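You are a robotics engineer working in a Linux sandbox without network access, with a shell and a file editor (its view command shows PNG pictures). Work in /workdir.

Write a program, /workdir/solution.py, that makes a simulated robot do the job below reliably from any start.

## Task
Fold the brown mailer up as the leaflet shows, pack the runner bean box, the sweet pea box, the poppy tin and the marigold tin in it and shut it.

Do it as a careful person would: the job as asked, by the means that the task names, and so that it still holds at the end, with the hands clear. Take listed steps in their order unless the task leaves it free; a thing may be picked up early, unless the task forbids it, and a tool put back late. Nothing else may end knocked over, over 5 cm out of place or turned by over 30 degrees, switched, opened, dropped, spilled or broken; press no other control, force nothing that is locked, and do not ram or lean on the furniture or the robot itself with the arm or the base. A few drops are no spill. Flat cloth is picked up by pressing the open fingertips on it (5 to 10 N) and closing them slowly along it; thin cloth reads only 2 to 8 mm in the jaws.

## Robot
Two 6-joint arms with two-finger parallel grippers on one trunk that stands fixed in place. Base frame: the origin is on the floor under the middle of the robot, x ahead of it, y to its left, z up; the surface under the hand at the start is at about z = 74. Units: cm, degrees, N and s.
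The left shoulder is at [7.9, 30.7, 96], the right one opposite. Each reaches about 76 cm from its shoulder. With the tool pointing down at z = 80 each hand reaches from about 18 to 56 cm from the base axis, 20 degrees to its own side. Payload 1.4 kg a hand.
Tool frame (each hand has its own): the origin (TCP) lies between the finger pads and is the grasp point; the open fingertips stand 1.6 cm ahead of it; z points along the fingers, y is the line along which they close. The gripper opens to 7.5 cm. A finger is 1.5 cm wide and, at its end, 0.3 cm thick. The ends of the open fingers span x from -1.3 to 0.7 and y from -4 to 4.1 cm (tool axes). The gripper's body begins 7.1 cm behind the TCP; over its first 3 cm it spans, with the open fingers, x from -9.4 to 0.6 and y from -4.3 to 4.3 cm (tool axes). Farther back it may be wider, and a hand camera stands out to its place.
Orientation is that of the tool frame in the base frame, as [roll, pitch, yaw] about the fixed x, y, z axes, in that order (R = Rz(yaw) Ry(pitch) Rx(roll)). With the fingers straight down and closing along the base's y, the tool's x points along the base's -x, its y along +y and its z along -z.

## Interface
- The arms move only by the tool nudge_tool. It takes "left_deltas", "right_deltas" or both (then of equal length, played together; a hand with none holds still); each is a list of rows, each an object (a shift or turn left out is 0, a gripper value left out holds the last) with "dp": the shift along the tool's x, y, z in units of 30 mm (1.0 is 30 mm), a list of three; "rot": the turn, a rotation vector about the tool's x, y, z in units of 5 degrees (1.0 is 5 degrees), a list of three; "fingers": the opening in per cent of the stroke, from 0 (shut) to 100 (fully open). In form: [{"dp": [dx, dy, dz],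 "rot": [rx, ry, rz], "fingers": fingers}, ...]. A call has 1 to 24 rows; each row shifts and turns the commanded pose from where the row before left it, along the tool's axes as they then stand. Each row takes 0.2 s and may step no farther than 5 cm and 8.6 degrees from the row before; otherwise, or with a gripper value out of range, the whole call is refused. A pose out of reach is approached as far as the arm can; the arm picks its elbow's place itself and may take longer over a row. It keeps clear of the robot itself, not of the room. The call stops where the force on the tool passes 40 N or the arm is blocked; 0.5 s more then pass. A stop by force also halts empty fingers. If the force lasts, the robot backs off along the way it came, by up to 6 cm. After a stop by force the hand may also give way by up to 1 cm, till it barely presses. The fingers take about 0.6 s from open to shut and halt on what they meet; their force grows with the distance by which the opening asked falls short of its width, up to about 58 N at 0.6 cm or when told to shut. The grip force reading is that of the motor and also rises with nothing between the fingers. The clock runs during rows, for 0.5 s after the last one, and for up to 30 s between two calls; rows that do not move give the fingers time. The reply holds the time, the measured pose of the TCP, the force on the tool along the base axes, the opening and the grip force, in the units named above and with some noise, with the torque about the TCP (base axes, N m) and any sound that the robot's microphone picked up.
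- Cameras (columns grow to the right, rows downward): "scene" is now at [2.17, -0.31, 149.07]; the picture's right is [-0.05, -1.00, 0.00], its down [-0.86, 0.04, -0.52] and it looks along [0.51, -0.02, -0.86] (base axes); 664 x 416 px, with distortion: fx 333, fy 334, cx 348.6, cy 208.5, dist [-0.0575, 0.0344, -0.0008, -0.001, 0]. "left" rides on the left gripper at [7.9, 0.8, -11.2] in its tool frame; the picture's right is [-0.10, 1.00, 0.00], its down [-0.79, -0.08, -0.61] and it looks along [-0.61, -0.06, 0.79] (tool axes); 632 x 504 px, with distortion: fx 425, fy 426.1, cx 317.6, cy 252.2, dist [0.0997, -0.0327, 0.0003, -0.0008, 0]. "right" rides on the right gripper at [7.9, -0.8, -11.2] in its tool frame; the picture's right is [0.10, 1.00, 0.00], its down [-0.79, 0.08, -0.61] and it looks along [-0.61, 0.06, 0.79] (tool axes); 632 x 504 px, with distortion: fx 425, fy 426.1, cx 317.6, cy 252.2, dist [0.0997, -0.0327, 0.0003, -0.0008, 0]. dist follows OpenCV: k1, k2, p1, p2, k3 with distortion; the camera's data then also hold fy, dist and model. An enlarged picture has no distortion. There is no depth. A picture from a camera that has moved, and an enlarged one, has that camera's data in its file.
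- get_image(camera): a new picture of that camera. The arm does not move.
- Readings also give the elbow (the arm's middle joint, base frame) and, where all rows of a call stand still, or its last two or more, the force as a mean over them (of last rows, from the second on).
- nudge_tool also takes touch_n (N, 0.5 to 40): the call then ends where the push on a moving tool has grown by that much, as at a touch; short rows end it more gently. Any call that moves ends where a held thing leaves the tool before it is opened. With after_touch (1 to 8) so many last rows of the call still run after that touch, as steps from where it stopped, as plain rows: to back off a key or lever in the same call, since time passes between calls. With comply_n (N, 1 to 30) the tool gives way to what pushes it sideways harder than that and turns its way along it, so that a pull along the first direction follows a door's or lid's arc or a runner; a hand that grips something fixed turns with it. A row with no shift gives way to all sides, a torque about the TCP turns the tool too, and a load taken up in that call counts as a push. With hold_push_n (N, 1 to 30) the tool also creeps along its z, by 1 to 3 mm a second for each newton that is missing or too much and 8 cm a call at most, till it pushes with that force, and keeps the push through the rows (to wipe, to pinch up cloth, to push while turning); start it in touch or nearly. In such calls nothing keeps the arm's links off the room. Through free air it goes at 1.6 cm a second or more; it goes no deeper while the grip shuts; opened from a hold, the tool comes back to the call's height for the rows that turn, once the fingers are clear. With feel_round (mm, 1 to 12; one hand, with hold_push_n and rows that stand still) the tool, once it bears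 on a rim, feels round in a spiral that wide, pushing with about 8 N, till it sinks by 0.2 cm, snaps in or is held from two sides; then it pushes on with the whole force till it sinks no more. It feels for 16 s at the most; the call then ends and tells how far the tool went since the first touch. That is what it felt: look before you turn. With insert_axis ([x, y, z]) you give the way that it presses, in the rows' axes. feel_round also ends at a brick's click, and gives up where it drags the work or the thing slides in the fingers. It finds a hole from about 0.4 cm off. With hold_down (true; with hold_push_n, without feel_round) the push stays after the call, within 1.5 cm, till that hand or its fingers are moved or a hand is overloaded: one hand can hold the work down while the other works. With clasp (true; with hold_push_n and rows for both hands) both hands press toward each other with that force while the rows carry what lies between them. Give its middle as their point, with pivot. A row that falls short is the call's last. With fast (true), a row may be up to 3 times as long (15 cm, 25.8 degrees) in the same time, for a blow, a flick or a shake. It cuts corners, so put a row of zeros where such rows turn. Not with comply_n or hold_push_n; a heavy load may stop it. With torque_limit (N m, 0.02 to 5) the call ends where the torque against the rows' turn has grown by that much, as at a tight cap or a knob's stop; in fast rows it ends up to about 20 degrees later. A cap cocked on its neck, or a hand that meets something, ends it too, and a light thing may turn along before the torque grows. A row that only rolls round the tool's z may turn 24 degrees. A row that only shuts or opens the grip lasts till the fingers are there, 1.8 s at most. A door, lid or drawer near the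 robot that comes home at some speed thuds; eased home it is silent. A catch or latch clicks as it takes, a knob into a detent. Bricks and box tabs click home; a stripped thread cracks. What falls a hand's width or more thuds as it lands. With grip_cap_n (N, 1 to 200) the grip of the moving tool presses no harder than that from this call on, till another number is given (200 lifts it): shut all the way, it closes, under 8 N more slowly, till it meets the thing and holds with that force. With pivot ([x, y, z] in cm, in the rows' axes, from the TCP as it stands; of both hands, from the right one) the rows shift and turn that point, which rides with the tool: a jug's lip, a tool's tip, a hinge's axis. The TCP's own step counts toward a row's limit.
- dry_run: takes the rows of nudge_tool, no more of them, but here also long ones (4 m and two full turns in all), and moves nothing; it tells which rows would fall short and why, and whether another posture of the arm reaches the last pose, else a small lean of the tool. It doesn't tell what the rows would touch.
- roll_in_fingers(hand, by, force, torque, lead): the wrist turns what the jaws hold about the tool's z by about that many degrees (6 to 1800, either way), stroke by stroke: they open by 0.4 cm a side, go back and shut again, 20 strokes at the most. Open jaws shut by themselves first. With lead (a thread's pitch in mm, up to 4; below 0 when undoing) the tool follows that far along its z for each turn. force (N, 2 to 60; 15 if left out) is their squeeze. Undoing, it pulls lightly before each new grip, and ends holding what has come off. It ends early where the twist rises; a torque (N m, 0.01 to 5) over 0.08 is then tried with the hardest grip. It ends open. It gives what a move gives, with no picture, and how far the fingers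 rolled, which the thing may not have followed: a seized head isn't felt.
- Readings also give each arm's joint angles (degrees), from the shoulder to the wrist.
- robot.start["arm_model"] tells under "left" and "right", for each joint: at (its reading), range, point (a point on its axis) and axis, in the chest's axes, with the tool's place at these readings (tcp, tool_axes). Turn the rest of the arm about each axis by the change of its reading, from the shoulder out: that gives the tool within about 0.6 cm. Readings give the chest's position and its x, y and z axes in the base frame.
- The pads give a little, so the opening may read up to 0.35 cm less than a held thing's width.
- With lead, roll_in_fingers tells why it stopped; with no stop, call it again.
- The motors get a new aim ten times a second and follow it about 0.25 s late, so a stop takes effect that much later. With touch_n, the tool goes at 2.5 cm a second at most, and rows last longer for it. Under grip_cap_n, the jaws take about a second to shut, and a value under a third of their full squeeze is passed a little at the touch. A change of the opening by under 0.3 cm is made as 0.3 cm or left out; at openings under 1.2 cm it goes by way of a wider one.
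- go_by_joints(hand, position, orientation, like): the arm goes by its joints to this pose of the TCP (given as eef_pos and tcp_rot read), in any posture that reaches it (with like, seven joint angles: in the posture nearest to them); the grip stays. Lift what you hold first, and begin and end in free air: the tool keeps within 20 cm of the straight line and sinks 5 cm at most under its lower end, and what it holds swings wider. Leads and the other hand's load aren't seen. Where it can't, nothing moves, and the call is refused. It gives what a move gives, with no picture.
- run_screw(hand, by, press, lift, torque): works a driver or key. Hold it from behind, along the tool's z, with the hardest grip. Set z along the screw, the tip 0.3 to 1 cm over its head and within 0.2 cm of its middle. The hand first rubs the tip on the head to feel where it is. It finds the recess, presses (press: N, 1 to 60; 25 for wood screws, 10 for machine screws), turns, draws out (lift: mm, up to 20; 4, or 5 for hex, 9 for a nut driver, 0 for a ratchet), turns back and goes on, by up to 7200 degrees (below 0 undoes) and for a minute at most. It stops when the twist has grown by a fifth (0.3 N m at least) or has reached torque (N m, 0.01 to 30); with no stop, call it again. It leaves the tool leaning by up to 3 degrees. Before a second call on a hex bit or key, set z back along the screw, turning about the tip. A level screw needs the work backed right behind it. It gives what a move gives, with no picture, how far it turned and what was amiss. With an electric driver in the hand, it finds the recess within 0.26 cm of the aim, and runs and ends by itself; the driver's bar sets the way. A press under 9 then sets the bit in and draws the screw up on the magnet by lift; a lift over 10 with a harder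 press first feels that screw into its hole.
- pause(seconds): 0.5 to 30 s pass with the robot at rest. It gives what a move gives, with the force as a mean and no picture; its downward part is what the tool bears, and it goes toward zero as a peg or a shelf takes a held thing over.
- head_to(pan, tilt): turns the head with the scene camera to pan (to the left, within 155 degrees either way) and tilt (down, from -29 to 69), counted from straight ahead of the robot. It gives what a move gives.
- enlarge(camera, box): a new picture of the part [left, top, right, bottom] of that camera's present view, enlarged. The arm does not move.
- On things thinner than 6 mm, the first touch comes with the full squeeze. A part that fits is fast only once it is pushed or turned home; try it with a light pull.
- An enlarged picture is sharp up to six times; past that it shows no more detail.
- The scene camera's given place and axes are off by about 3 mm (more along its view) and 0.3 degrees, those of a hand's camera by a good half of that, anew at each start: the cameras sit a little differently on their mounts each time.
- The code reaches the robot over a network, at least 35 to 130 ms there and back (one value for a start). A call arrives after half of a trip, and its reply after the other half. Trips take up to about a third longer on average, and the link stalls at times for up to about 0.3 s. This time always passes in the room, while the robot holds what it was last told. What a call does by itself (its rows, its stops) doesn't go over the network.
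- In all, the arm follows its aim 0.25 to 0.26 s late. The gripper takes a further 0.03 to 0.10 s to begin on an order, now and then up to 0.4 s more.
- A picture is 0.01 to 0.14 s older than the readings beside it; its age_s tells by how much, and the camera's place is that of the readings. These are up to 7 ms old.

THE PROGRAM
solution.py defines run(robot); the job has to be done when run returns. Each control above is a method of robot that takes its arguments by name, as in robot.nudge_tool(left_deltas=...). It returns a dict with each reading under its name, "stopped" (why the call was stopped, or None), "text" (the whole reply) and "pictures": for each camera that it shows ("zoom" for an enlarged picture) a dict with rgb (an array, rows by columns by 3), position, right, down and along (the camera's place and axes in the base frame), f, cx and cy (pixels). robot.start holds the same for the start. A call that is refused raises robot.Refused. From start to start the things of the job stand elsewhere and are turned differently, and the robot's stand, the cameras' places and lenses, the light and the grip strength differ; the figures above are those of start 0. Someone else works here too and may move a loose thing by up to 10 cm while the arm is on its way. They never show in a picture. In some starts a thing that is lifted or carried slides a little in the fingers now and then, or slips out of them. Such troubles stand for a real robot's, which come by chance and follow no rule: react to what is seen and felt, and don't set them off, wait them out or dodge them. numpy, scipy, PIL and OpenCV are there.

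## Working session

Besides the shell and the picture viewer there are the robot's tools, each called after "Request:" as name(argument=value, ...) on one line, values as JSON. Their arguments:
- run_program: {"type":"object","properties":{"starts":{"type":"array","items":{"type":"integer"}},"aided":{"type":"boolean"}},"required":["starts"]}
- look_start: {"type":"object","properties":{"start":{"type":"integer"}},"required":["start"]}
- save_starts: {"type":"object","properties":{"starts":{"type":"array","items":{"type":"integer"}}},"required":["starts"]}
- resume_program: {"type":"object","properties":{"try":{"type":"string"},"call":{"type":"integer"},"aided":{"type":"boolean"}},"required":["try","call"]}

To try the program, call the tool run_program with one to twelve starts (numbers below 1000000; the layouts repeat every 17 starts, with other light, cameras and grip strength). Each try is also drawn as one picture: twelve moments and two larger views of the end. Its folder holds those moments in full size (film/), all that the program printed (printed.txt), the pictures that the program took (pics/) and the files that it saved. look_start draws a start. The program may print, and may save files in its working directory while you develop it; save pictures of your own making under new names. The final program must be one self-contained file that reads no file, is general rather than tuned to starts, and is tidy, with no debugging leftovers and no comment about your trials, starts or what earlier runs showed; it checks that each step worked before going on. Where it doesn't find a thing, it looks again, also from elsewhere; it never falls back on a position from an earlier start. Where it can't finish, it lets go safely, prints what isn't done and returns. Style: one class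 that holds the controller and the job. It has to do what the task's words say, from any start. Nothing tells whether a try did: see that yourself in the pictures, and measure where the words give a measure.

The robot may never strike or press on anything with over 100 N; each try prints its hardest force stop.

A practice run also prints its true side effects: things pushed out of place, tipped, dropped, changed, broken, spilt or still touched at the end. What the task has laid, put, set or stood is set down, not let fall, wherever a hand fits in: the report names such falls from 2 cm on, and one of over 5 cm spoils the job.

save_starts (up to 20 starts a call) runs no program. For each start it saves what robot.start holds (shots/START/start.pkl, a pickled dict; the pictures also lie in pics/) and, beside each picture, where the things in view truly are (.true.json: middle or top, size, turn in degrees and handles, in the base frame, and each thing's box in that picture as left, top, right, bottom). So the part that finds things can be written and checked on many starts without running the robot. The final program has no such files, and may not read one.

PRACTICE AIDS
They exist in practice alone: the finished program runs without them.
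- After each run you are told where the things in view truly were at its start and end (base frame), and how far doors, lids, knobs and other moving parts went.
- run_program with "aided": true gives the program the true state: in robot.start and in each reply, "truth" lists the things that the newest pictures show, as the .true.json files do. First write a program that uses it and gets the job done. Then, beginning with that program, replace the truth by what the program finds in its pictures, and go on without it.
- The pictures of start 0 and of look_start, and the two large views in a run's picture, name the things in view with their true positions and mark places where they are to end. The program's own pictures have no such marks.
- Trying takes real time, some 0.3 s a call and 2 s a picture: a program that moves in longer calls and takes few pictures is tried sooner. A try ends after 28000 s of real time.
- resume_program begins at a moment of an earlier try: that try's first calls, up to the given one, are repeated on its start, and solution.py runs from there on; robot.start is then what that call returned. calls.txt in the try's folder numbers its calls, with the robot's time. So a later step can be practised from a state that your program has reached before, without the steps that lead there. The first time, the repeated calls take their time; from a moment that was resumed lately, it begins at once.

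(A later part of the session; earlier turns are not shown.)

```bash
cd /workdir && cat src/a_head.py src/b_motion.py
```

```text
"""Fold a roll-end mailer, pack four seed packs in it and shut it.

Lengths are in cm and angles in degrees. The mailer's own axes are u (along its
length), v (from the front wall to the lid) and w (up from the table).
"""
from collections import namedtuple

import cv2
import numpy as np
from scipy.ndimage import map_coordinates
from scipy.optimize import least_squares
from scipy.spatial.transform import Rotation

X, Y, Z = np.eye(3)
DOWN = np.diag([-1.0, 1.0, -1.0])
HANDS = ("left", "right")
SIDE = {"left": -1, "right": 1}  # sign of u on each hand's side of the mailer
TABLE = 74.0
CARD = 0.28

TIP = np.array([-0.25, 0.0, 1.6])  # end of the shut fingers, in tool axes
JOINTS = [0, 1, 3, 4, 5, 6]
LINK_MASS = np.array([0.6, 1.45, 1.0, 0.45, 0.35, 1.0])
# Errors of an arm: joint zeros, mount, camera seat and sag per N m.
ERROR_MEAN = np.r_[np.zeros(18), 0.05, 0.03, 0.2, 0.35]
ERROR_SPREAD = np.r_[0.7, 0.7, 0.7, 3, 3, 3, [0.8] * 6, [0.17] * 6, 0.02, 0.03, 0.07, 0.15]
WRIST_PLAY = np.array([0, 0, 0, 0.15, 0.1, 0])
STIFFNESS = np.array([70, 70, 70, 11, 9, 8])  # of the joints, N m per radian

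HALF_BLANK = [
    (0, -10.38), (0.55, -10.53), (0.95, -10.92), (1.1, -11.45), (9.82, -11.45), (9.82, -11.27),
    (12.53, -11.05), (15, -9.66), (15, -6.35), (14.62, -5.96), (15.92, -5.82), (15.92, -5.4),
    (22.16, -5.08), (22.16, 5.08), (15.92, 5.4), (15.92, 5.82), (14.62, 5.96), (15, 6.38),
    (15, 9.73), (12.53, 11.09), (9.82, 11.27), (9.82, 11.5), (8.98, 11.5), (8.98, 11.7),
    (9.98, 11.92), (10.97, 12.48), (11.97, 13.47), (12.96, 14.85), (13.82, 16.39), (13.82, 20.1),
    (8.98, 21.8), (8.98, 22.49), (8.47, 22.49), (8.47, 25.5), (8.2, 26.5), (7.25, 27.4),
    (6.25, 27.68), (0, 27.68)]
OUTLINE = np.array(HALF_BLANK + [(-u, v) for u, v in HALF_BLANK[-2:0:-1]])
SLOTS = [np.array([(9.2, 1.78), (9.2, 4.16), (9.65, 4.16), (9.65, 1.78)])[::a * b] * (a, b)
         for a in (1, -1) for b in (1, -1)]
TABLE_HUE = np.array([-0.24, 0.22])  # log(R/G), log(G/B)

# Where the fingertips are to be, how far open, and the force (N) that they are to exert.
Waypoint = namedtuple("Waypoint", "tip axes opening push", defaults=(None, None, np.zeros(3)))


class Unfinished(Exception):
    """A step of the job could not be done."""


def vec(*values):
    return np.array(values, float)


def unit(v):
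    return np.asarray(v, float) / np.linalg.norm(v)


def sin(degrees):
    return np.sin(np.radians(degrees))


def cos(degrees):
    return np.cos(np.radians(degrees))


def wrap(degrees, period=360):
    return (degrees + period / 2) % period - period / 2


def turn(axis, degrees=1.0):
    """Rotation matrix about a unit axis, or for a rotation vector in degrees."""
    return cv2.Rodrigues(np.radians(np.asarray(axis, float) * degrees))[0]


def turn_of(matrix):
    """Rotation vector, in degrees."""
    return Rotation.from_matrix(matrix).as_rotvec(degrees=True)


def frame(z, x):
    """Tool axes with the fingers along z and the camera's side toward x."""
    z = unit(z)
    x = unit(x - np.dot(x, z) * z)
    return np.column_stack([x, np.cross(z, x), z])


def camera_pose(picture):
    return picture["position"], np.column_stack([picture[k] for k in ("right", "down", "along")])


def posed(picture, position, axes):
    return dict(picture, position=position, right=axes[:, 0], down=axes[:, 1], along=axes[:, 2])


def project(picture, points):
    """Pixels of points; those far outside the view come out negative."""
    d = np.asarray(points, float) - picture["position"]
    depth = d @ picture["along"]
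    ahead = depth > 0.55 * np.linalg.norm(d, axis=-1)
    depth = np.where(ahead, depth, 1.0)
    x, y = d @ picture["right"] / depth, d @ picture["down"] / depth
    if "dist" in picture:
        k1, k2, p1, p2, k3 = picture["dist"]
        r2 = x * x + y * y
        gain = 1 + r2 * (k1 + r2 * (k2 + r2 * k3))
        x, y = (x * gain + 2 * p1 * x * y + p2 * (r2 + 2 * x * x),
                y * gain + 2 * p2 * x * y + p1 * (r2 + 2 * y * y))
    pixels = np.stack([picture["f"] * x + picture["cx"],
                       picture.get("fy", picture["f"]) * y + picture["cy"]], -1)
    return np.where(ahead[..., None], pixels, -99.0)


def in_view(picture, pixels, border=0):
    height, width = picture["rgb"].shape[:2]
    return np.all((pixels > border) & (pixels < vec(width, height) - 1 - border), axis=-1)


def sample(image, pixels):
    """Values of an image on a grid of pixels."""
    pixels = pixels.astype(np.float32)
    return cv2.remap(image.astype(np.float32), pixels[..., 0], pixels[..., 1], cv2.INTER_LINEAR)


def along_edges(polygon, gap=0.4):
    """Points along a counter-clockwise polygon, and the outward normals there."""
    points, normals = [], []
    for a, b in zip(polygon, np.roll(polygon, -1, 0)):
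        length = np.linalg.norm(b - a)
        count = int(length / gap + 0.2)
        for k in range(count):
            points.append(a + (b - a) * (k + 0.5) / count)
            normals.append(vec(b[1] - a[1], a[0] - b[0]) / length)
    return np.array(points), np.array(normals)


class MailerJob:
    """The controller of the two arms, and the job."""

    def __init__(self, robot):
        self.robot = robot
        self.reply = robot.start
        self.chain, self.camera_seat = {}, {}
        for hand in HANDS:
            model = robot.start["arm_model"][hand]
            chest = np.array(robot.start["chest position"])
            self.chain[hand] = dict(
                at=np.array(model["at"])[JOINTS], range=np.array(model["range"])[JOINTS],
                point=np.array(model["point"])[JOINTS] + chest,
                axis=np.array([unit(model["axis"][j]) for j in JOINTS]),
                tcp=model["tcp"] + chest,
                axes=Rotation.from_matrix(np.transpose(model["tool_axes"])).as_matrix())
            tcp, axes = self.reading(hand)
            position, view = camera_pose(robot.start["pictures"][hand])
            self.camera_seat[hand] = axes.T @ (position - tcp), axes.T @ view
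        self.lens = {hand: robot.start["pictures"][hand] for hand in HANDS}
        self.errors = {hand: ERROR_MEAN.copy() for hand in HANDS}
        self.command = {hand: self.reading(hand) for hand in HANDS}
        self.aim = {hand: Waypoint(*self.tip(hand)) for hand in HANDS}
        self.scene_fix = np.zeros(3), np.eye(3)
        self.origin, self.axes = None, None

    # ----- Kinematics -----

    def forward(self, hand, angles):
        """TCP, tool axes, and the joints' points and axes, by the nominal model."""
        chain = self.chain[hand]
        rotation, shift = np.eye(3), np.zeros(3)
        points, axes = [], []
        for point, axis, angle in zip(chain["point"], chain["axis"], angles - chain["at"]):
            points.append(rotation @ point + shift)
            axes.append(rotation @ axis)
            rotation = rotation @ turn(axis, angle)
            shift = points[-1] - rotation @ point
        return (rotation @ chain["tcp"] + shift, rotation @ chain["axes"],
                np.array(points), np.array(axes))

    def inverse(self, hand, tcp, axes, guess=None):
        """Joint angles for a pose, and by how many degrees they stay within their ranges."""
        chain = self.chain[hand]
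        angles = vec(0, 40, 90, 30, 90, 0) if guess is None else np.array(guess, float)
        for _ in range(40):
            now, now_axes, points, joint_axes = self.forward(hand, angles)
            miss = np.r_[tcp - now, 15 * cv2.Rodrigues(axes @ now_axes.T)[0].ravel()]
            if np.linalg.norm(miss) < 0.01:
                low, high = chain["range"].T
                return angles, min(np.min(angles - low), np.min(high - angles))
            jacobian = np.vstack([np.cross(joint_axes, now - points).T, 15 * joint_axes.T])
            step = np.degrees(np.linalg.solve(jacobian.T @ jacobian + 0.3 * np.eye(6),
                                              jacobian.T @ miss))
            angles = angles + step * min(1, 25 / np.abs(step).max())
            angles[2] = max(angles[2], 1)
        return angles, -10 * np.linalg.norm(miss)

    def gravity_torques(self, hand, angles):
        tcp, axes, points, joint_axes = self.forward(hand, angles)
        centres = np.vstack([points[0], (points[1:4] + points[2:5]) / 2,
                             tcp + axes @ (-4.4, 0, -16.6), tcp + axes @ (-4, 0, -8.5)])
        moments = [LINK_MASS[j:] @ (centres[j:] - points[j]) for j in range(6)]
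        return 0.0981 * np.sum(np.cross(moments, -Z) * joint_axes, axis=1)

    def true_pose(self, hand, angles, errors=None, torques=None):
        """Where the TCP truly is at these joint readings."""
        errors = self.errors[hand] if errors is None else errors
        torques = self.gravity_torques(hand, angles) if torques is None else torques
        sag = np.r_[0, errors[18:], 0] * torques + WRIST_PLAY * np.tanh(torques / 0.05)
        tcp, axes, points, _ = self.forward(hand, angles + errors[:6] + sag)
        mount = turn(errors[9:12])
        return points[0] + errors[6:9] + mount @ (tcp - points[0]), mount @ axes

    def true_camera(self, hand, tcp, axes, errors=None):
        errors = self.errors[hand] if errors is None else errors
        position, view = self.camera_seat[hand]
        return tcp + axes @ (position + errors[12:15]), axes @ turn(errors[15:18]) @ view

    def reading(self, hand):
        return (np.array(self.reply[hand + "_eef_pos"]),
                Rotation.from_euler("xyz", self.reply[hand + "_tcp_rot"], degrees=True).as_matrix())

    def joints(self, hand, pose=None):
        """Joint angles at a pose as it is read (the present one by default)."""
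        guess = np.array(self.reply[hand + "_joint angles"])[JOINTS]
        return self.inverse(hand, *(pose or self.reading(hand)), guess)[0]

    def tip(self, hand, pose=None):
        """True place of the fingertips' middle, and the true tool axes."""
        tcp, axes = self.true_pose(hand, self.joints(hand, pose))
        return tcp + axes @ TIP, axes

    def jacobian(self, hand, angles):
        """How the tip moves with the joints, in m per radian."""
        tcp, axes, points, joint_axes = self.forward(hand, angles)
        return np.cross(joint_axes, tcp + axes @ TIP - points).T / 100

    def order_for(self, hand, tip, axes, push, angles):
        """The pose to command so that the tip truly gets there and pushes with that force."""
        for _ in range(3):
            read, read_axes, _, _ = self.forward(hand, angles)
            tcp, true_axes = self.true_pose(hand, angles)
            order = tip - axes @ TIP + read - tcp, read_axes @ true_axes.T @ axes
            before, angles = angles, self.inverse(hand, *order, angles)[0]
            if np.abs(angles - before).max() < 1:
                break
        if push.any():
            give = np.degrees(push @ self.jacobian(hand, angles) / STIFFNESS)
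            order = self.forward(hand, angles + give)[:2]
        return order, angles

    # ----- Motion -----

    def rows_through(self, ways, step, swing):
        """Cut the hands' waypoints into rows that they play together."""
        rows = {hand: [] for hand in ways}
        last = {hand: self.aim[hand] for hand in ways}
        for k in range(max(len(way) for way in ways.values())):
            legs, count = {}, 1
            for hand, way in ways.items():
                start, goal = last[hand], Waypoint(*way[min(k, len(way) - 1)])
                last[hand] = goal = goal._replace(
                    tip=start.tip if goal.tip is None else np.array(goal.tip, float),
                    axes=start.axes if goal.axes is None else goal.axes)
                spin = turn_of(start.axes.T @ goal.axes)
                legs[hand] = start, goal, spin
                count = max(count, int(np.linalg.norm(goal.tip - start.tip) / step + 0.999),
                            int(np.linalg.norm(goal.push - start.push) / 3 + 0.999),
                            int(np.linalg.norm(spin) / swing + 0.999))
            for hand, (start, goal, spin) in legs.items():
                for part in np.arange(1, count + 1) / count:
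                    opening = goal.opening
                    if opening is not None and start.opening is not None:
                        opening = start.opening + part * (opening - start.opening)
                    rows[hand].append(Waypoint(
                        start.tip + part * (goal.tip - start.tip), start.axes @ turn(spin, part),
                        opening, start.push + part * (goal.push - start.push)))
        return rows

    def move(self, ways, step=4.0, swing=8.0, **options):
        """Play waypoints for one hand or both. False if the move was cut short."""
        rows = self.rows_through(ways, step, swing)
        total = len(next(iter(rows.values())))
        for first in range(0, total, 24):
            deltas = {hand + "_deltas": self.deltas(hand, rows[hand][first:first + 24])
                      for hand in rows}
            self.reply = self.robot.nudge_tool(**deltas, **options)
            self.trace(deltas)
            short = [hand for hand in rows
                     if self.reply["stopped"] or f"{hand} hand out of reach" in self.reply["text"]]
            for hand in short:
                self.command[hand] = self.reading(hand)
                self.aim[hand] = Waypoint(*self.tip(hand))
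            if short:
                return False
        return True

    def deltas(self, hand, rows):
        """The rows as steps from the commanded pose."""
        angles, steps = self.joints(hand, self.command[hand]), []
        for row in rows:
            (last, last_axes), aim = self.command[hand], self.aim[hand]
            shift, spin = np.zeros(3), np.zeros(3)
            if not all(np.allclose(row[k], aim[k]) for k in (0, 1, 3)):
                (order, axes), angles = self.order_for(hand, row.tip, row.axes, row.push, angles)
                shift, spin = last_axes.T @ (order - last), turn_of(last_axes.T @ axes)
                shift *= min(1, 4.9 / max(np.linalg.norm(shift), 1e-9))
                spin *= min(1, 8.5 / max(np.linalg.norm(spin), 1e-9))
            steps.append({"dp": (shift / 3).tolist(), "rot": (spin / 5).tolist()})
            if row.opening is not None:
                steps[-1]["fingers"] = float(np.clip(row.opening / 7.5 * 100, 0, 100))
            self.command[hand] = last + last_axes @ shift, last_axes @ turn(spin)
            self.aim[hand] = row if row.opening is not None else row._replace(opening=aim.opening)
        return steps

    def settle(self, goals, tolerance=0.1, tries=3):
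        """Bring free tips to their goals in spite of the joints' friction."""
        for _ in range(tries):
            misses = {hand: goal - self.tip(hand)[0] for hand, goal in goals.items()}
            ways = {hand: [(self.aim[hand][0] + 0.8 * miss, None)]
                    for hand, miss in misses.items() if np.linalg.norm(miss) > tolerance}
            if not ways:
                return
            self.move(ways)

    def lag(self, hand):
        """How far the tip stays from its aim: the push that it gives, as by a spring."""
        return self.tip(hand)[0] - self.aim[hand][0]

    def gap(self, hand):
        return self.reply[hand + "_finger_gap"]

    def park(self, *hands):
        """Lift the hands and take them out of the scene camera's view."""
        hands = hands or HANDS
        self.move({hand: [(np.r_[self.aim[hand][0][:2], max(self.aim[hand][0][2], 90)], None),
                          (vec(34, -42 * SIDE[hand], 94), DOWN)] for hand in hands})

    def at(self, u, v, w=0.0):
        """A point given in the mailer's axes."""
        return self.origin + self.axes @ vec(u, v, w)
```

```bash
cd /workdir && cat src/c_vision.py src/z_dev.py dev/x1.py dev/e10.py dev/b.sh
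```

```text
    # ----- Seeing the flat blank -----

    def scene(self, points=None, margin=3.0):
        """A picture from the head, enlarged round the given points."""
        shift, rotation = self.scene_fix

        def mended(picture):
            position, view = camera_pose(picture)
            return posed(picture, position + shift, rotation @ view)

        if points is None:
            self.overview = self.robot.get_image(camera="scene")["pictures"]["scene"]
            return mended(self.overview)
        corners = np.reshape(points, (-1, 1, 3)) + margin * np.vstack([np.eye(3), -np.eye(3)])
        pixels = project(mended(self.overview), corners.reshape(-1, 3))
        size = vec(*self.overview["rgb"].shape[1::-1])
        box = np.r_[np.clip(pixels.min(0), 0, size - 40), np.clip(pixels.max(0), 40, size)]
        reply = self.robot.enlarge(camera="scene", box=[int(b) for b in box])
        return mended(reply["pictures"]["zoom"])

    def hand_view(self, hand):
        picture = self.robot.get_image(camera=hand)["pictures"][hand]
        return posed(picture, *self.true_camera(hand, *self.true_pose(hand, self.joints(hand))))

    @staticmethod
    def colours(picture):
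        """Masks of the card and of the table, and every pixel's hue without the colour cast."""
        logs = np.log(cv2.GaussianBlur(picture["rgb"].astype(np.float32), (0, 0), 0.8) + 4)
        hue = logs[..., :2] - logs[..., 1:]
        some, centre = hue[::4, ::4].reshape(-1, 2), TABLE_HUE
        for radius in (0.12, 0.09, 0.06, 0.05):
            near = np.linalg.norm(some - centre, axis=1) < radius
            if near.sum() > 100:
                centre = some[near].mean(0)
        hue = hue - 0.8 * (centre - TABLE_HUE)
        table = np.linalg.norm(hue - TABLE_HUE, axis=2) < 0.11
        card = np.all((hue > (0.06, 0.14)) & (hue < (0.33, 0.5)), axis=2)
        return card, table, hue

    def match_blank(self, picture, origin, axes, reach, turns, scale):
        """The blank's pose, near the given one, that best fits the picture's colours."""
        card, table, _ = self.colours(picture)
        half, span = int(30 * scale), int((30 + reach) * scale)
        middle = vec(0, 7, 0)
        grid = np.arange(-span, span + 1) / scale
        plane = np.dstack([*np.meshgrid(grid, grid), np.full((len(grid),) * 2, CARD)])
        seen = sample(card * 1.0 - table, project(picture, origin + (plane + middle) @ axes.T))
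        found = []
        for angle in turns:
            shape = np.zeros((2 * half + 1,) * 2, np.uint8)
            corners = (OUTLINE - middle[:2]) @ turn(Z, angle)[:2, :2].T * scale + half
            cv2.fillPoly(shape, [np.round(corners * 8).astype(np.int32)], 1, shift=3)
            pattern = 2.0 * shape - cv2.dilate(shape, np.ones((int(4 * scale) + 1,) * 2, np.uint8))
            fit = cv2.matchTemplate(seen, pattern.astype(np.float32), cv2.TM_CCORR)
            _, score, _, place = cv2.minMaxLoc(fit)
            found.append((score, angle, (vec(*place) - (span - half)) / scale))
        _, angle, shift = max(found, key=lambda f: f[0])
        turned = axes @ turn(Z, angle)
        return origin + axes @ (middle + np.r_[shift, 0]) - turned @ middle, turned

    @staticmethod
    def find_edges(picture, layers, points, normals, reach):
        """Look across each expected edge for the step from card to table."""
        red, card, table = layers
        pixels = project(picture, points)
        tangent = project(picture, points + 0.05 * np.cross(Z, normals)) - pixels
        across = tangent[:, ::-1] * (1, -1) / (np.linalg.norm(tangent, axis=1)[:, None] + 1e-9)
        outward = project(picture, points + 0.05 * normals) - pixels
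        across *= np.sign(np.sum(across * outward, axis=1))[:, None]
        steps = np.arange(-reach - 6, reach + 6.01, 0.5)
        lines = (pixels[:, None] + steps[:, None] * across[:, None]).transpose(2, 0, 1)[::-1]
        level = map_coordinates(red, lines, order=1, mode="nearest")
        on_card, on_table = (map_coordinates(mask, lines, order=0) for mask in (card, table))
        drop = np.pad(level[:, :-2] - level[:, 2:], ((0, 0), (1, 1)))
        k = np.arange(12, len(steps) - 12)
        score = drop[:, k] * (on_card[:, k - 5] & on_card[:, k - 9]
                              & (on_table[:, k + 5] | on_table[:, k + 8] | on_table[:, k + 12]))
        best, each = k[score.argmax(1)], np.arange(len(points))
        a, b, c = (drop[each, best + n] for n in (-1, 0, 1))
        offset = steps[best] + np.clip(0.25 * (a - c) / np.minimum(a - 2 * b + c, -1e-6), -0.5, 0.5)
        good = (score.max(1) > 6) & in_view(picture, pixels, 6)
        return good, pixels + offset[:, None] * across, across

    def fit_view(self, picture, origin, axes):
        """The camera's pose if the blank lies at the given one, and that pose's weight matrix."""
        card, table, _ = self.colours(picture)
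        layers = cv2.GaussianBlur(picture["rgb"][..., 0].astype(np.float32), (0, 0), 0.7), card, table
        rough, rough_axes = self.match_blank(picture, origin, axes, 4, range(-8, 9, 2), 3)
        position, view = camera_pose(picture)
        position = origin + axes @ rough_axes.T @ (position - rough)
        view = axes @ rough_axes.T @ view
        points, normals = map(np.vstack, zip(*[along_edges(p) for p in [OUTLINE] + SLOTS]))
        points, normals = origin + CARD * Z + points @ axes[:, :2].T, normals @ axes[:, :2].T

        def camera(x):
            return posed(picture, position + x[:3], turn(x[3:]) @ view)

        x = np.zeros(6)
        for reach in (25, 14, 7, 3, 2):
            good, edges, across = self.find_edges(camera(x), layers, points, normals, reach)
            if good.sum() < 60:
                return None
            fit = least_squares(
                lambda x: np.r_[np.sum((project(camera(x), points[good]) - edges[good])
                                       * across[good], axis=1), 0.1 * x],
                x, loss="cauchy", f_scale=max(reach / 5, 0.5))
            x = fit.x
        if np.mean(np.abs(fit.fun[:-6]) < 1) < 0.85:
            return None
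        return camera_pose(camera(x)), fit.jac.T @ fit.jac

    def find_blank(self):
        """Locate the flat blank from the head; its known size also trues that camera."""
        for _ in range(3):
            origin, axes = self.match_blank(self.scene(), vec(36, 0, TABLE), np.eye(3), 32,
                                            range(0, 360, 6), 1)
            picture = self.scene(origin + OUTLINE @ axes[:, :2].T, 2)
            origin, axes = self.match_blank(picture, origin, axes, 3, range(-6, 7), 3)
            fitted = self.fit_view(picture, origin, axes)
            if fitted is None:
                continue
            (position, view), _ = fitted
            given, given_view = camera_pose(picture)
            twist = turn(Z, turn_of(given_view @ view.T)[2])
            self.axes = twist @ axes
            self.origin = np.r_[(given + twist @ (origin - position))[:2], TABLE]
            if not self.scene_fix[0].any():
                self.scene_fix = (position - given)[2] * Z, twist @ view @ given_view.T
            return
        raise Unfinished("the flat mailer was not found")

    # ----- Calibrating the arms on the blank -----

    def is_free(self, hand, tip, axes, guess=None, floor=TABLE + 4):
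        """Joint angles if the pose is in easy reach and clear of the table and the robot's stand."""
        tcp = tip - axes @ TIP
        camera, heel = tcp + axes @ (9, 0, -11), tcp + axes @ (-9, 0, -7)
        if min(camera[2], heel[2]) < floor + 2 or min(camera[0], heel[0]) < 23:
            return None
        angles, margin = self.inverse(hand, tcp, axes, guess)
        return angles if margin > 7 else None

    def calibration_poses(self, hand, count):
        """Varied poses from which the hand's camera sees much of the blank's outline."""
        rng = np.random.default_rng(0)
        outline = self.origin + along_edges(OUTLINE, 1.0)[0] @ self.axes[:, :2].T
        poses = []
        for _ in range(3000):
            tip = vec(rng.uniform(30, 46), -SIDE[hand] * rng.uniform(-4, 26), rng.uniform(81, 87))
            axes = turn(np.r_[rng.uniform(-38, 38, 2), 0]) @ turn(Z, rng.uniform(-90, 90)) @ DOWN
            camera = posed(self.lens[hand], *self.true_camera(hand, tip - axes @ TIP, axes))
            pixels = project(camera, outline)
            pixels = pixels[in_view(camera, pixels, 10) & (pixels[:, 1] < 300)]
            if len(pixels) > 55 and np.sqrt(np.linalg.eigvalsh(np.cov(pixels.T))[0]) > 55:
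                angles = self.is_free(hand, tip, axes)
                if angles is not None and np.all(np.abs(angles[3:] - (15, 90, 0)) < (60, 55, 85)):
                    poses.append((angles, tip, axes))
            if len(poses) == 60:
                break
        chosen = poses[:1]
        while len(chosen) < min(count, len(poses)):
            chosen.append(max(poses, key=lambda p: min(np.linalg.norm(p[0] - c[0]) for c in chosen)))
        return [pose[1:] for pose in sorted(chosen, key=lambda p: p[0][5])]

    def fit_errors(self, hand, views):
        """Fit the arm's errors to views (joint angles, camera pose, weight). Gives the worst miss."""
        terms = []
        for angles, (position, view), weight in views:
            lever = np.eye(6)
            lever[:3, 3:] = np.radians(np.cross(np.eye(3), 16 * view[:, 2]).T)
            spread = lever @ np.linalg.inv(weight) @ lever.T + np.diag([0.05] * 3 + [0.1] * 3) ** 2
            terms.append((angles, self.gravity_torques(hand, angles), position, view, lever,
                          np.linalg.inv(np.linalg.cholesky(spread))))

        def misses(errors):
            out = [(errors - ERROR_MEAN) / ERROR_SPREAD]
            for angles, torques, position, view, lever, whiten in terms:
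                pose = self.true_pose(hand, angles, errors, torques)
                at, axes = self.true_camera(hand, *pose, errors)
                spin = np.degrees(cv2.Rodrigues(axes @ view.T)[0].ravel())
                out.append(whiten @ lever @ np.r_[at - position, spin])
            return np.concatenate(out)

        fit = least_squares(misses, self.errors[hand], x_scale=10 * ERROR_SPREAD, max_nfev=8)
        self.errors[hand] = fit.x
        self.aim[hand] = Waypoint(*self.tip(hand, self.command[hand]))
        return np.linalg.norm(fit.fun[len(ERROR_MEAN):].reshape(-1, 6), axis=1)

    def calibrate(self, hand, count=8):
        views = []
        for tip, axes in self.calibration_poses(hand, count):
            self.move({hand: [(tip, axes, 0), (tip, axes)]})
            fitted = self.fit_view(self.hand_view(hand), self.origin, self.axes)
            if fitted:
                views.append((self.joints(hand), *fitted))
        self.park(hand)
        misses = self.fit_errors(hand, views)
        self.log("calibrated", hand, len(views), misses.max().round(1))

    # ----- development only -----
    calls = 0
    shots = 0
    truth = None
    def log(self, *a): print('[%.0f]' % self.reply['time'], *a, flush=True)
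    def trace(self, deltas):
        self.note(self.reply)
        extra=[l[:110] for l in self.reply['text'].split('\n') if not l.startswith(('time','left_','right_','chest','head','left joints','right joints')) and 'as much as was asked' not in l and 'stops so far' not in l]
        if extra: self.log('!!', extra)
    def note(self, r):
        if self.truth is None: self.truth = {}
        for t in r.get('truth', []): self.truth[t['name'].replace('brown mailer ', '')] = dict(t, when=self.robot.n)
    def true_angles(self):
        return {''.join(w[0] for w in k.split()): round(t['now']) for k, t in self.truth.items() if 'now' in t and abs(t['now']) > .5 and t['when'] >= self.robot.n - 1}
    def show(self, tag, *hands):
        m = self.truth.get('brown mailer', {})
        self.log(tag, *['%s uvw %s lag %s' % (h[0], (self.axes.T @ (self.tip(h)[0] - self.origin)).round(1), (self.axes.T @ self.lag(h)).round(1)) for h in hands], str(self.true_angles()).replace("'", ''), self.where())
    def where(self):
        m = self.truth['brown mailer']; d = self.axes.T @ (m['centre'] - self.origin)
        return 'box %.1f %.1f %.1f/%.0f%s' % (*d, wrap(m['yaw'] - turn_of(self.axes)[2]), ' tilt %s' % m['tilt'] if m['tilt'] else '')
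    def snap(self, name, where=(0, 3, 3), r=16):
        if isinstance(where, str):
            p = self.hand_view(where)
        else:
            p = self.scene([self.at(*where)], r)
        self.shots += 1; cv2.imwrite('s%02d_%s.png' % (self.shots, name), p['rgb'][:, :, ::-1]); return p
    def save(self, name):
        import pickle, os
        d = {k: v for k, v in self.__dict__.items() if k != 'robot'}; d['aim'] = {h: tuple(a) for h, a in self.aim.items()}
        pickle.dump((d, self.robot.n), open(name + '.ck', 'wb')); self.log('CHECKPOINT', name, os.path.basename(os.getcwd()), 'call', self.robot.n)
    @classmethod
    def load(cls, robot, path):
        import pickle
        d, n = pickle.load(open('/workdir/runs/' + path + '.ck', 'rb')); j = cls.__new__(cls); j.__dict__.update(d); j.robot = Spy(robot, j); j.robot.n = n; j.shots = 0; j.aim = {h: Waypoint(*a) for h, a in j.aim.items()}; return j
    @classmethod
    def fresh(cls, robot):
        j = cls(robot); j.robot = Spy(robot, j); j.note(robot.start); return j

class Spy:
    def __init__(s, r, j): s.r = r; s.n = 0; s.j = j; s.start = r.start; s.Refused = r.Refused
    def __getattr__(s, k):
        def f(**kw):
            out = getattr(s.r, k)(**kw); s.n += 1; s.j.note(out); return out
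        return f
np.set_printoptions(precision=2, suppress=True, linewidth=220)
def boot(robot):
    j=MailerJob.fresh(robot); j.robot.head_to(pan=0,tilt=62); j.move({h:[(None,None,0)] for h in HANDS}); j.park(); j.find_blank()
    for h in HANDS: j.calibrate(h)
    j.scene(); j.save('cal'); return j
def sync(j):
    m=j.truth['brown mailer']; j.origin=vec(*m['centre'][:2],TABLE); j.axes=turn(Z,m['yaw'])
def lean(toward,deg,x): return frame(-Z*cos(deg)+toward*sin(deg),x)
def pad(p,R,out,opening):
    y=R[:,1]*np.sign(R[:,1]@out); return (p-y*opening/2,R,opening)
def margins(j,hand,way):
    return [round(j.inverse(hand,w[0]-w[1]@TIP,w[1])[1]) for w in way]
def run(robot):
    j=MailerJob.load(robot,'022_start3/held')
    U,V=j.axes[:,0],j.axes[:,1]
    j.move({'left':[(None,None,0,-18*Z-4*V)]})
    R=lean(V,2,-U); H=j.at(-4,-5.65,0)
    def P(s,w,F=0,down=0,o=7.5,R=R): return pad(H-s*V+w*Z,R,-V,o)+(F*V-down*Z,)
    def A(a,r,F,o=7.5,R=R): return P(r*cos(a)+.15*sin(a),r*sin(a)+.15-.15*cos(a),F*sin(a),-F*cos(a),o,R)
    def st(tag):
        p=j.axes.T@(j.tip('right')[0]-R[:,1]*np.sign(R[:,1]@V)*j.gap('right')/2-H)
        j.log(tag,j.true_angles(),'(%.1f %.1f) F(%.0f %.0f)'%(-p[1],p[2],*(j.axes.T@j.reply['right_ft_force'])[1:]),j.where())
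    j.move({'right':[P(7,6),P(6.8,1.5),P(6.6,0,down=3)]})
    j.move({'right':[P(5.8,0,14,4),P(5.8,1,14,-3),P(5.6,2,13,-2),P(5,3,10,0)]},step=1); st('scoop')
    for a in (60,80): j.move({'right':[A(a,4.5,7)]},step=1); st(a)
    j.move({'right':[A(80,4.5,0),A(30,5,0)]},step=1); st('rest')
    j.move({'left':[(None,None),(j.at(-2,.5,2),None),(j.at(-2,4.5,2),None),(j.at(-2,4.5,.4),None,0,-16*Z)]})
    R=lean(V,15,-U)
    for a in (60,90,110,130,150,170): j.move({'right':[A(a,4.5,7*min(1,(a-40)/40),3,R)]},step=1); st(a)
    j.move({'right':[A(a,4.5,0,3,R) for a in (170,140,110,80,60)]},step=1.5); st('rest')
    for a in (45,20):
        j.move({'right':[A(60,4.5,0,3,R),A(60,9,0,0,R),A(120,9,0,0,R),A(120,4.5,0,0,R),A(90,4.5,0,0,R),A(70,4.5,-1,0,R),A(a,4.5,-5,0,R)]},step=1.5); st('back')
        j.move({'right':[A(a,4.5,0,0,R),A(70,4.5,0,0,R),A(120,4.5,0,0,R),A(120,9,0,0,R),A(60,9,0,0,R)]},step=1.5); st('rest')
#!/bin/bash
cd /workdir; cat src/[a-y]_*.py src/z_dev.py "$@" > solution.py; python3 -m py_compile solution.py
```

```bash
cd /workdir && cat dev/e11.py; ls runs/024_start3 runs/024_start3/film; cat runs/024_start3/printed.txt | tail -40; cat dev/sheet.py; ls pics
```

```text
def run(robot):
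    import pickle
    j=MailerJob.load(robot,'018_start3/cal'); D=[]
    def rec(h):
        j.reply=j.robot.pause(seconds=.6)
        q=j.joints(h); qc=j.joints(h,j.command[h]); tcp,axes,pts,ax=j.forward(h,q)
        J=np.vstack([np.cross(ax,(tcp-pts)/100).T,ax.T])
        F=np.r_[j.reply.get(h+'_mean force',j.reply[h+'_ft_force']),j.reply[h+'_moment']]
        D.append((J.T@F,np.radians(qc-q),j.gravity_torques(h,q)))
    for h,p,R in (('right',vec(46,-32,74),lean(Y,25,-X)),('left',vec(33,34,74),lean(X,20,-Y))):
        j.move({h:[(p+8*Z,R,0),(p+Z,R)]}); rec(h)
        for d in ((0,0,-2),(0,0,-4),(2,0,-4),(-2,0,-4),(0,2,-4),(0,-2,-4),(0,0,-4)):
            j.move({h:[(p+d,R)]},step=1); rec(h)
        for ax in (X,Y,Z):
            j.move({h:[(p-4*Z,turn(ax,8)@R)]},step=1); rec(h)
        j.move({h:[(p+8*Z,R,0)]})
    T,E,G=map(np.array,zip(*D))
    for k in range(6):
        A=np.c_[E[:,k],np.ones(len(E))]; c=np.linalg.lstsq(A,T[:,k],rcond=None)[0]; print(k,c,np.std(A@c-T[:,k]),np.std(T[:,k]))
runs/024_start3:
calls.txt
film
film.png
printed.txt
solution.py

runs/024_start3/film:
00_53s.png
01_59s.png
02_59s.png
03_66s.png
04_74s.png
05_74s.png
06_80s.png
07_80s.png
08_88s.png
09_97s.png
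10_97s.png
11_101s.png
[63] !! ['stopped in row 12 (right hand): the force on the tool passed its limit at 40 N (the readings are from after th']
[66] scoop {} (-1.2 3.7) F(1 -2) box 0.4 6.6 0.2/-5
[67] 60 {} (-1.5 5.1) F(0 -1) box 0.4 6.6 0.2/-5
[68] 80 {} (-1.9 5.4) F(-3 -1) box 0.4 6.6 0.2/-5
[71] rest {} (4.0 2.6) F(0 2) box 0.4 6.6 0.2/-5
[75] 60 {} (0.3 4.5) F(1 -0) box 0.4 6.6 0.1/-5
[76] 90 {} (-3.8 5.5) F(-0 -0) box 0.4 6.6 0.1/-5
[78] 110 {} (-4.9 5.0) F(1 0) box 0.4 6.6 0.1/-5
[79] 130 {} (-5.4 3.2) F(-0 0) box 0.4 6.6 0.1/-5
[80] 150 {} (-5.2 1.1) F(-0 0) box 0.4 6.6 0.1/-5
[81] 170 {} (-4.8 0.3) F(1 5) box 0.4 6.6 0.1/-5
[84] rest {} (2.2 3.7) F(1 0) box 0.4 6.6 0.1/-5
[88] back {} (5.5 1.9) F(0 -1) box 0.3 6.5 0.1/-5
[92] rest {} (4.4 7.5) F(1 -0) box 0.3 6.5 0.1/-5
[97] back {} (5.4 0.3) F(0 1) box 0.3 6.5 0.1/-5
[101] rest {} (4.5 7.5) F(-0 -0) box 0.3 6.5 0.1/-5
import sys,glob,os
from PIL import Image,ImageDraw
run=sorted(glob.glob('/workdir/runs/*'))[-1] if sys.argv[1]=='last' else glob.glob('/workdir/runs/%s_*'%sys.argv[1])[0]
pat=sys.argv[2] if len(sys.argv)>2 else 's[0-9]*.png'
cols=int(sys.argv[3]) if len(sys.argv)>3 else 3
w=int(sys.argv[4]) if len(sys.argv)>4 else 560
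fs=sorted(sum([glob.glob(run+'/'+p) for p in pat.split(',')],[]))
ims=[Image.open(f).convert('RGB') for f in fs]
ims=[i.resize((w,int(i.size[1]*w/i.size[0])),Image.LANCZOS) for i in ims]
h=max(i.size[1] for i in ims); rows=(len(ims)+cols-1)//cols
W=Image.new('RGB',(w*cols,h*rows))
for k,(f,i) in enumerate(zip(fs,ims)):
    d=ImageDraw.Draw(i); d.rectangle([0,0,170,12],fill='black'); d.text((2,0),os.path.basename(f),fill='yellow'); W.paste(i,(w*(k%cols),h*(k//cols)))
W.save('/workdir/pics/sheet.png'); print(run,len(fs),W.size)
a.png
all0.png
all1.png
blank.png
leaf.png
sheet.png
top.png
```

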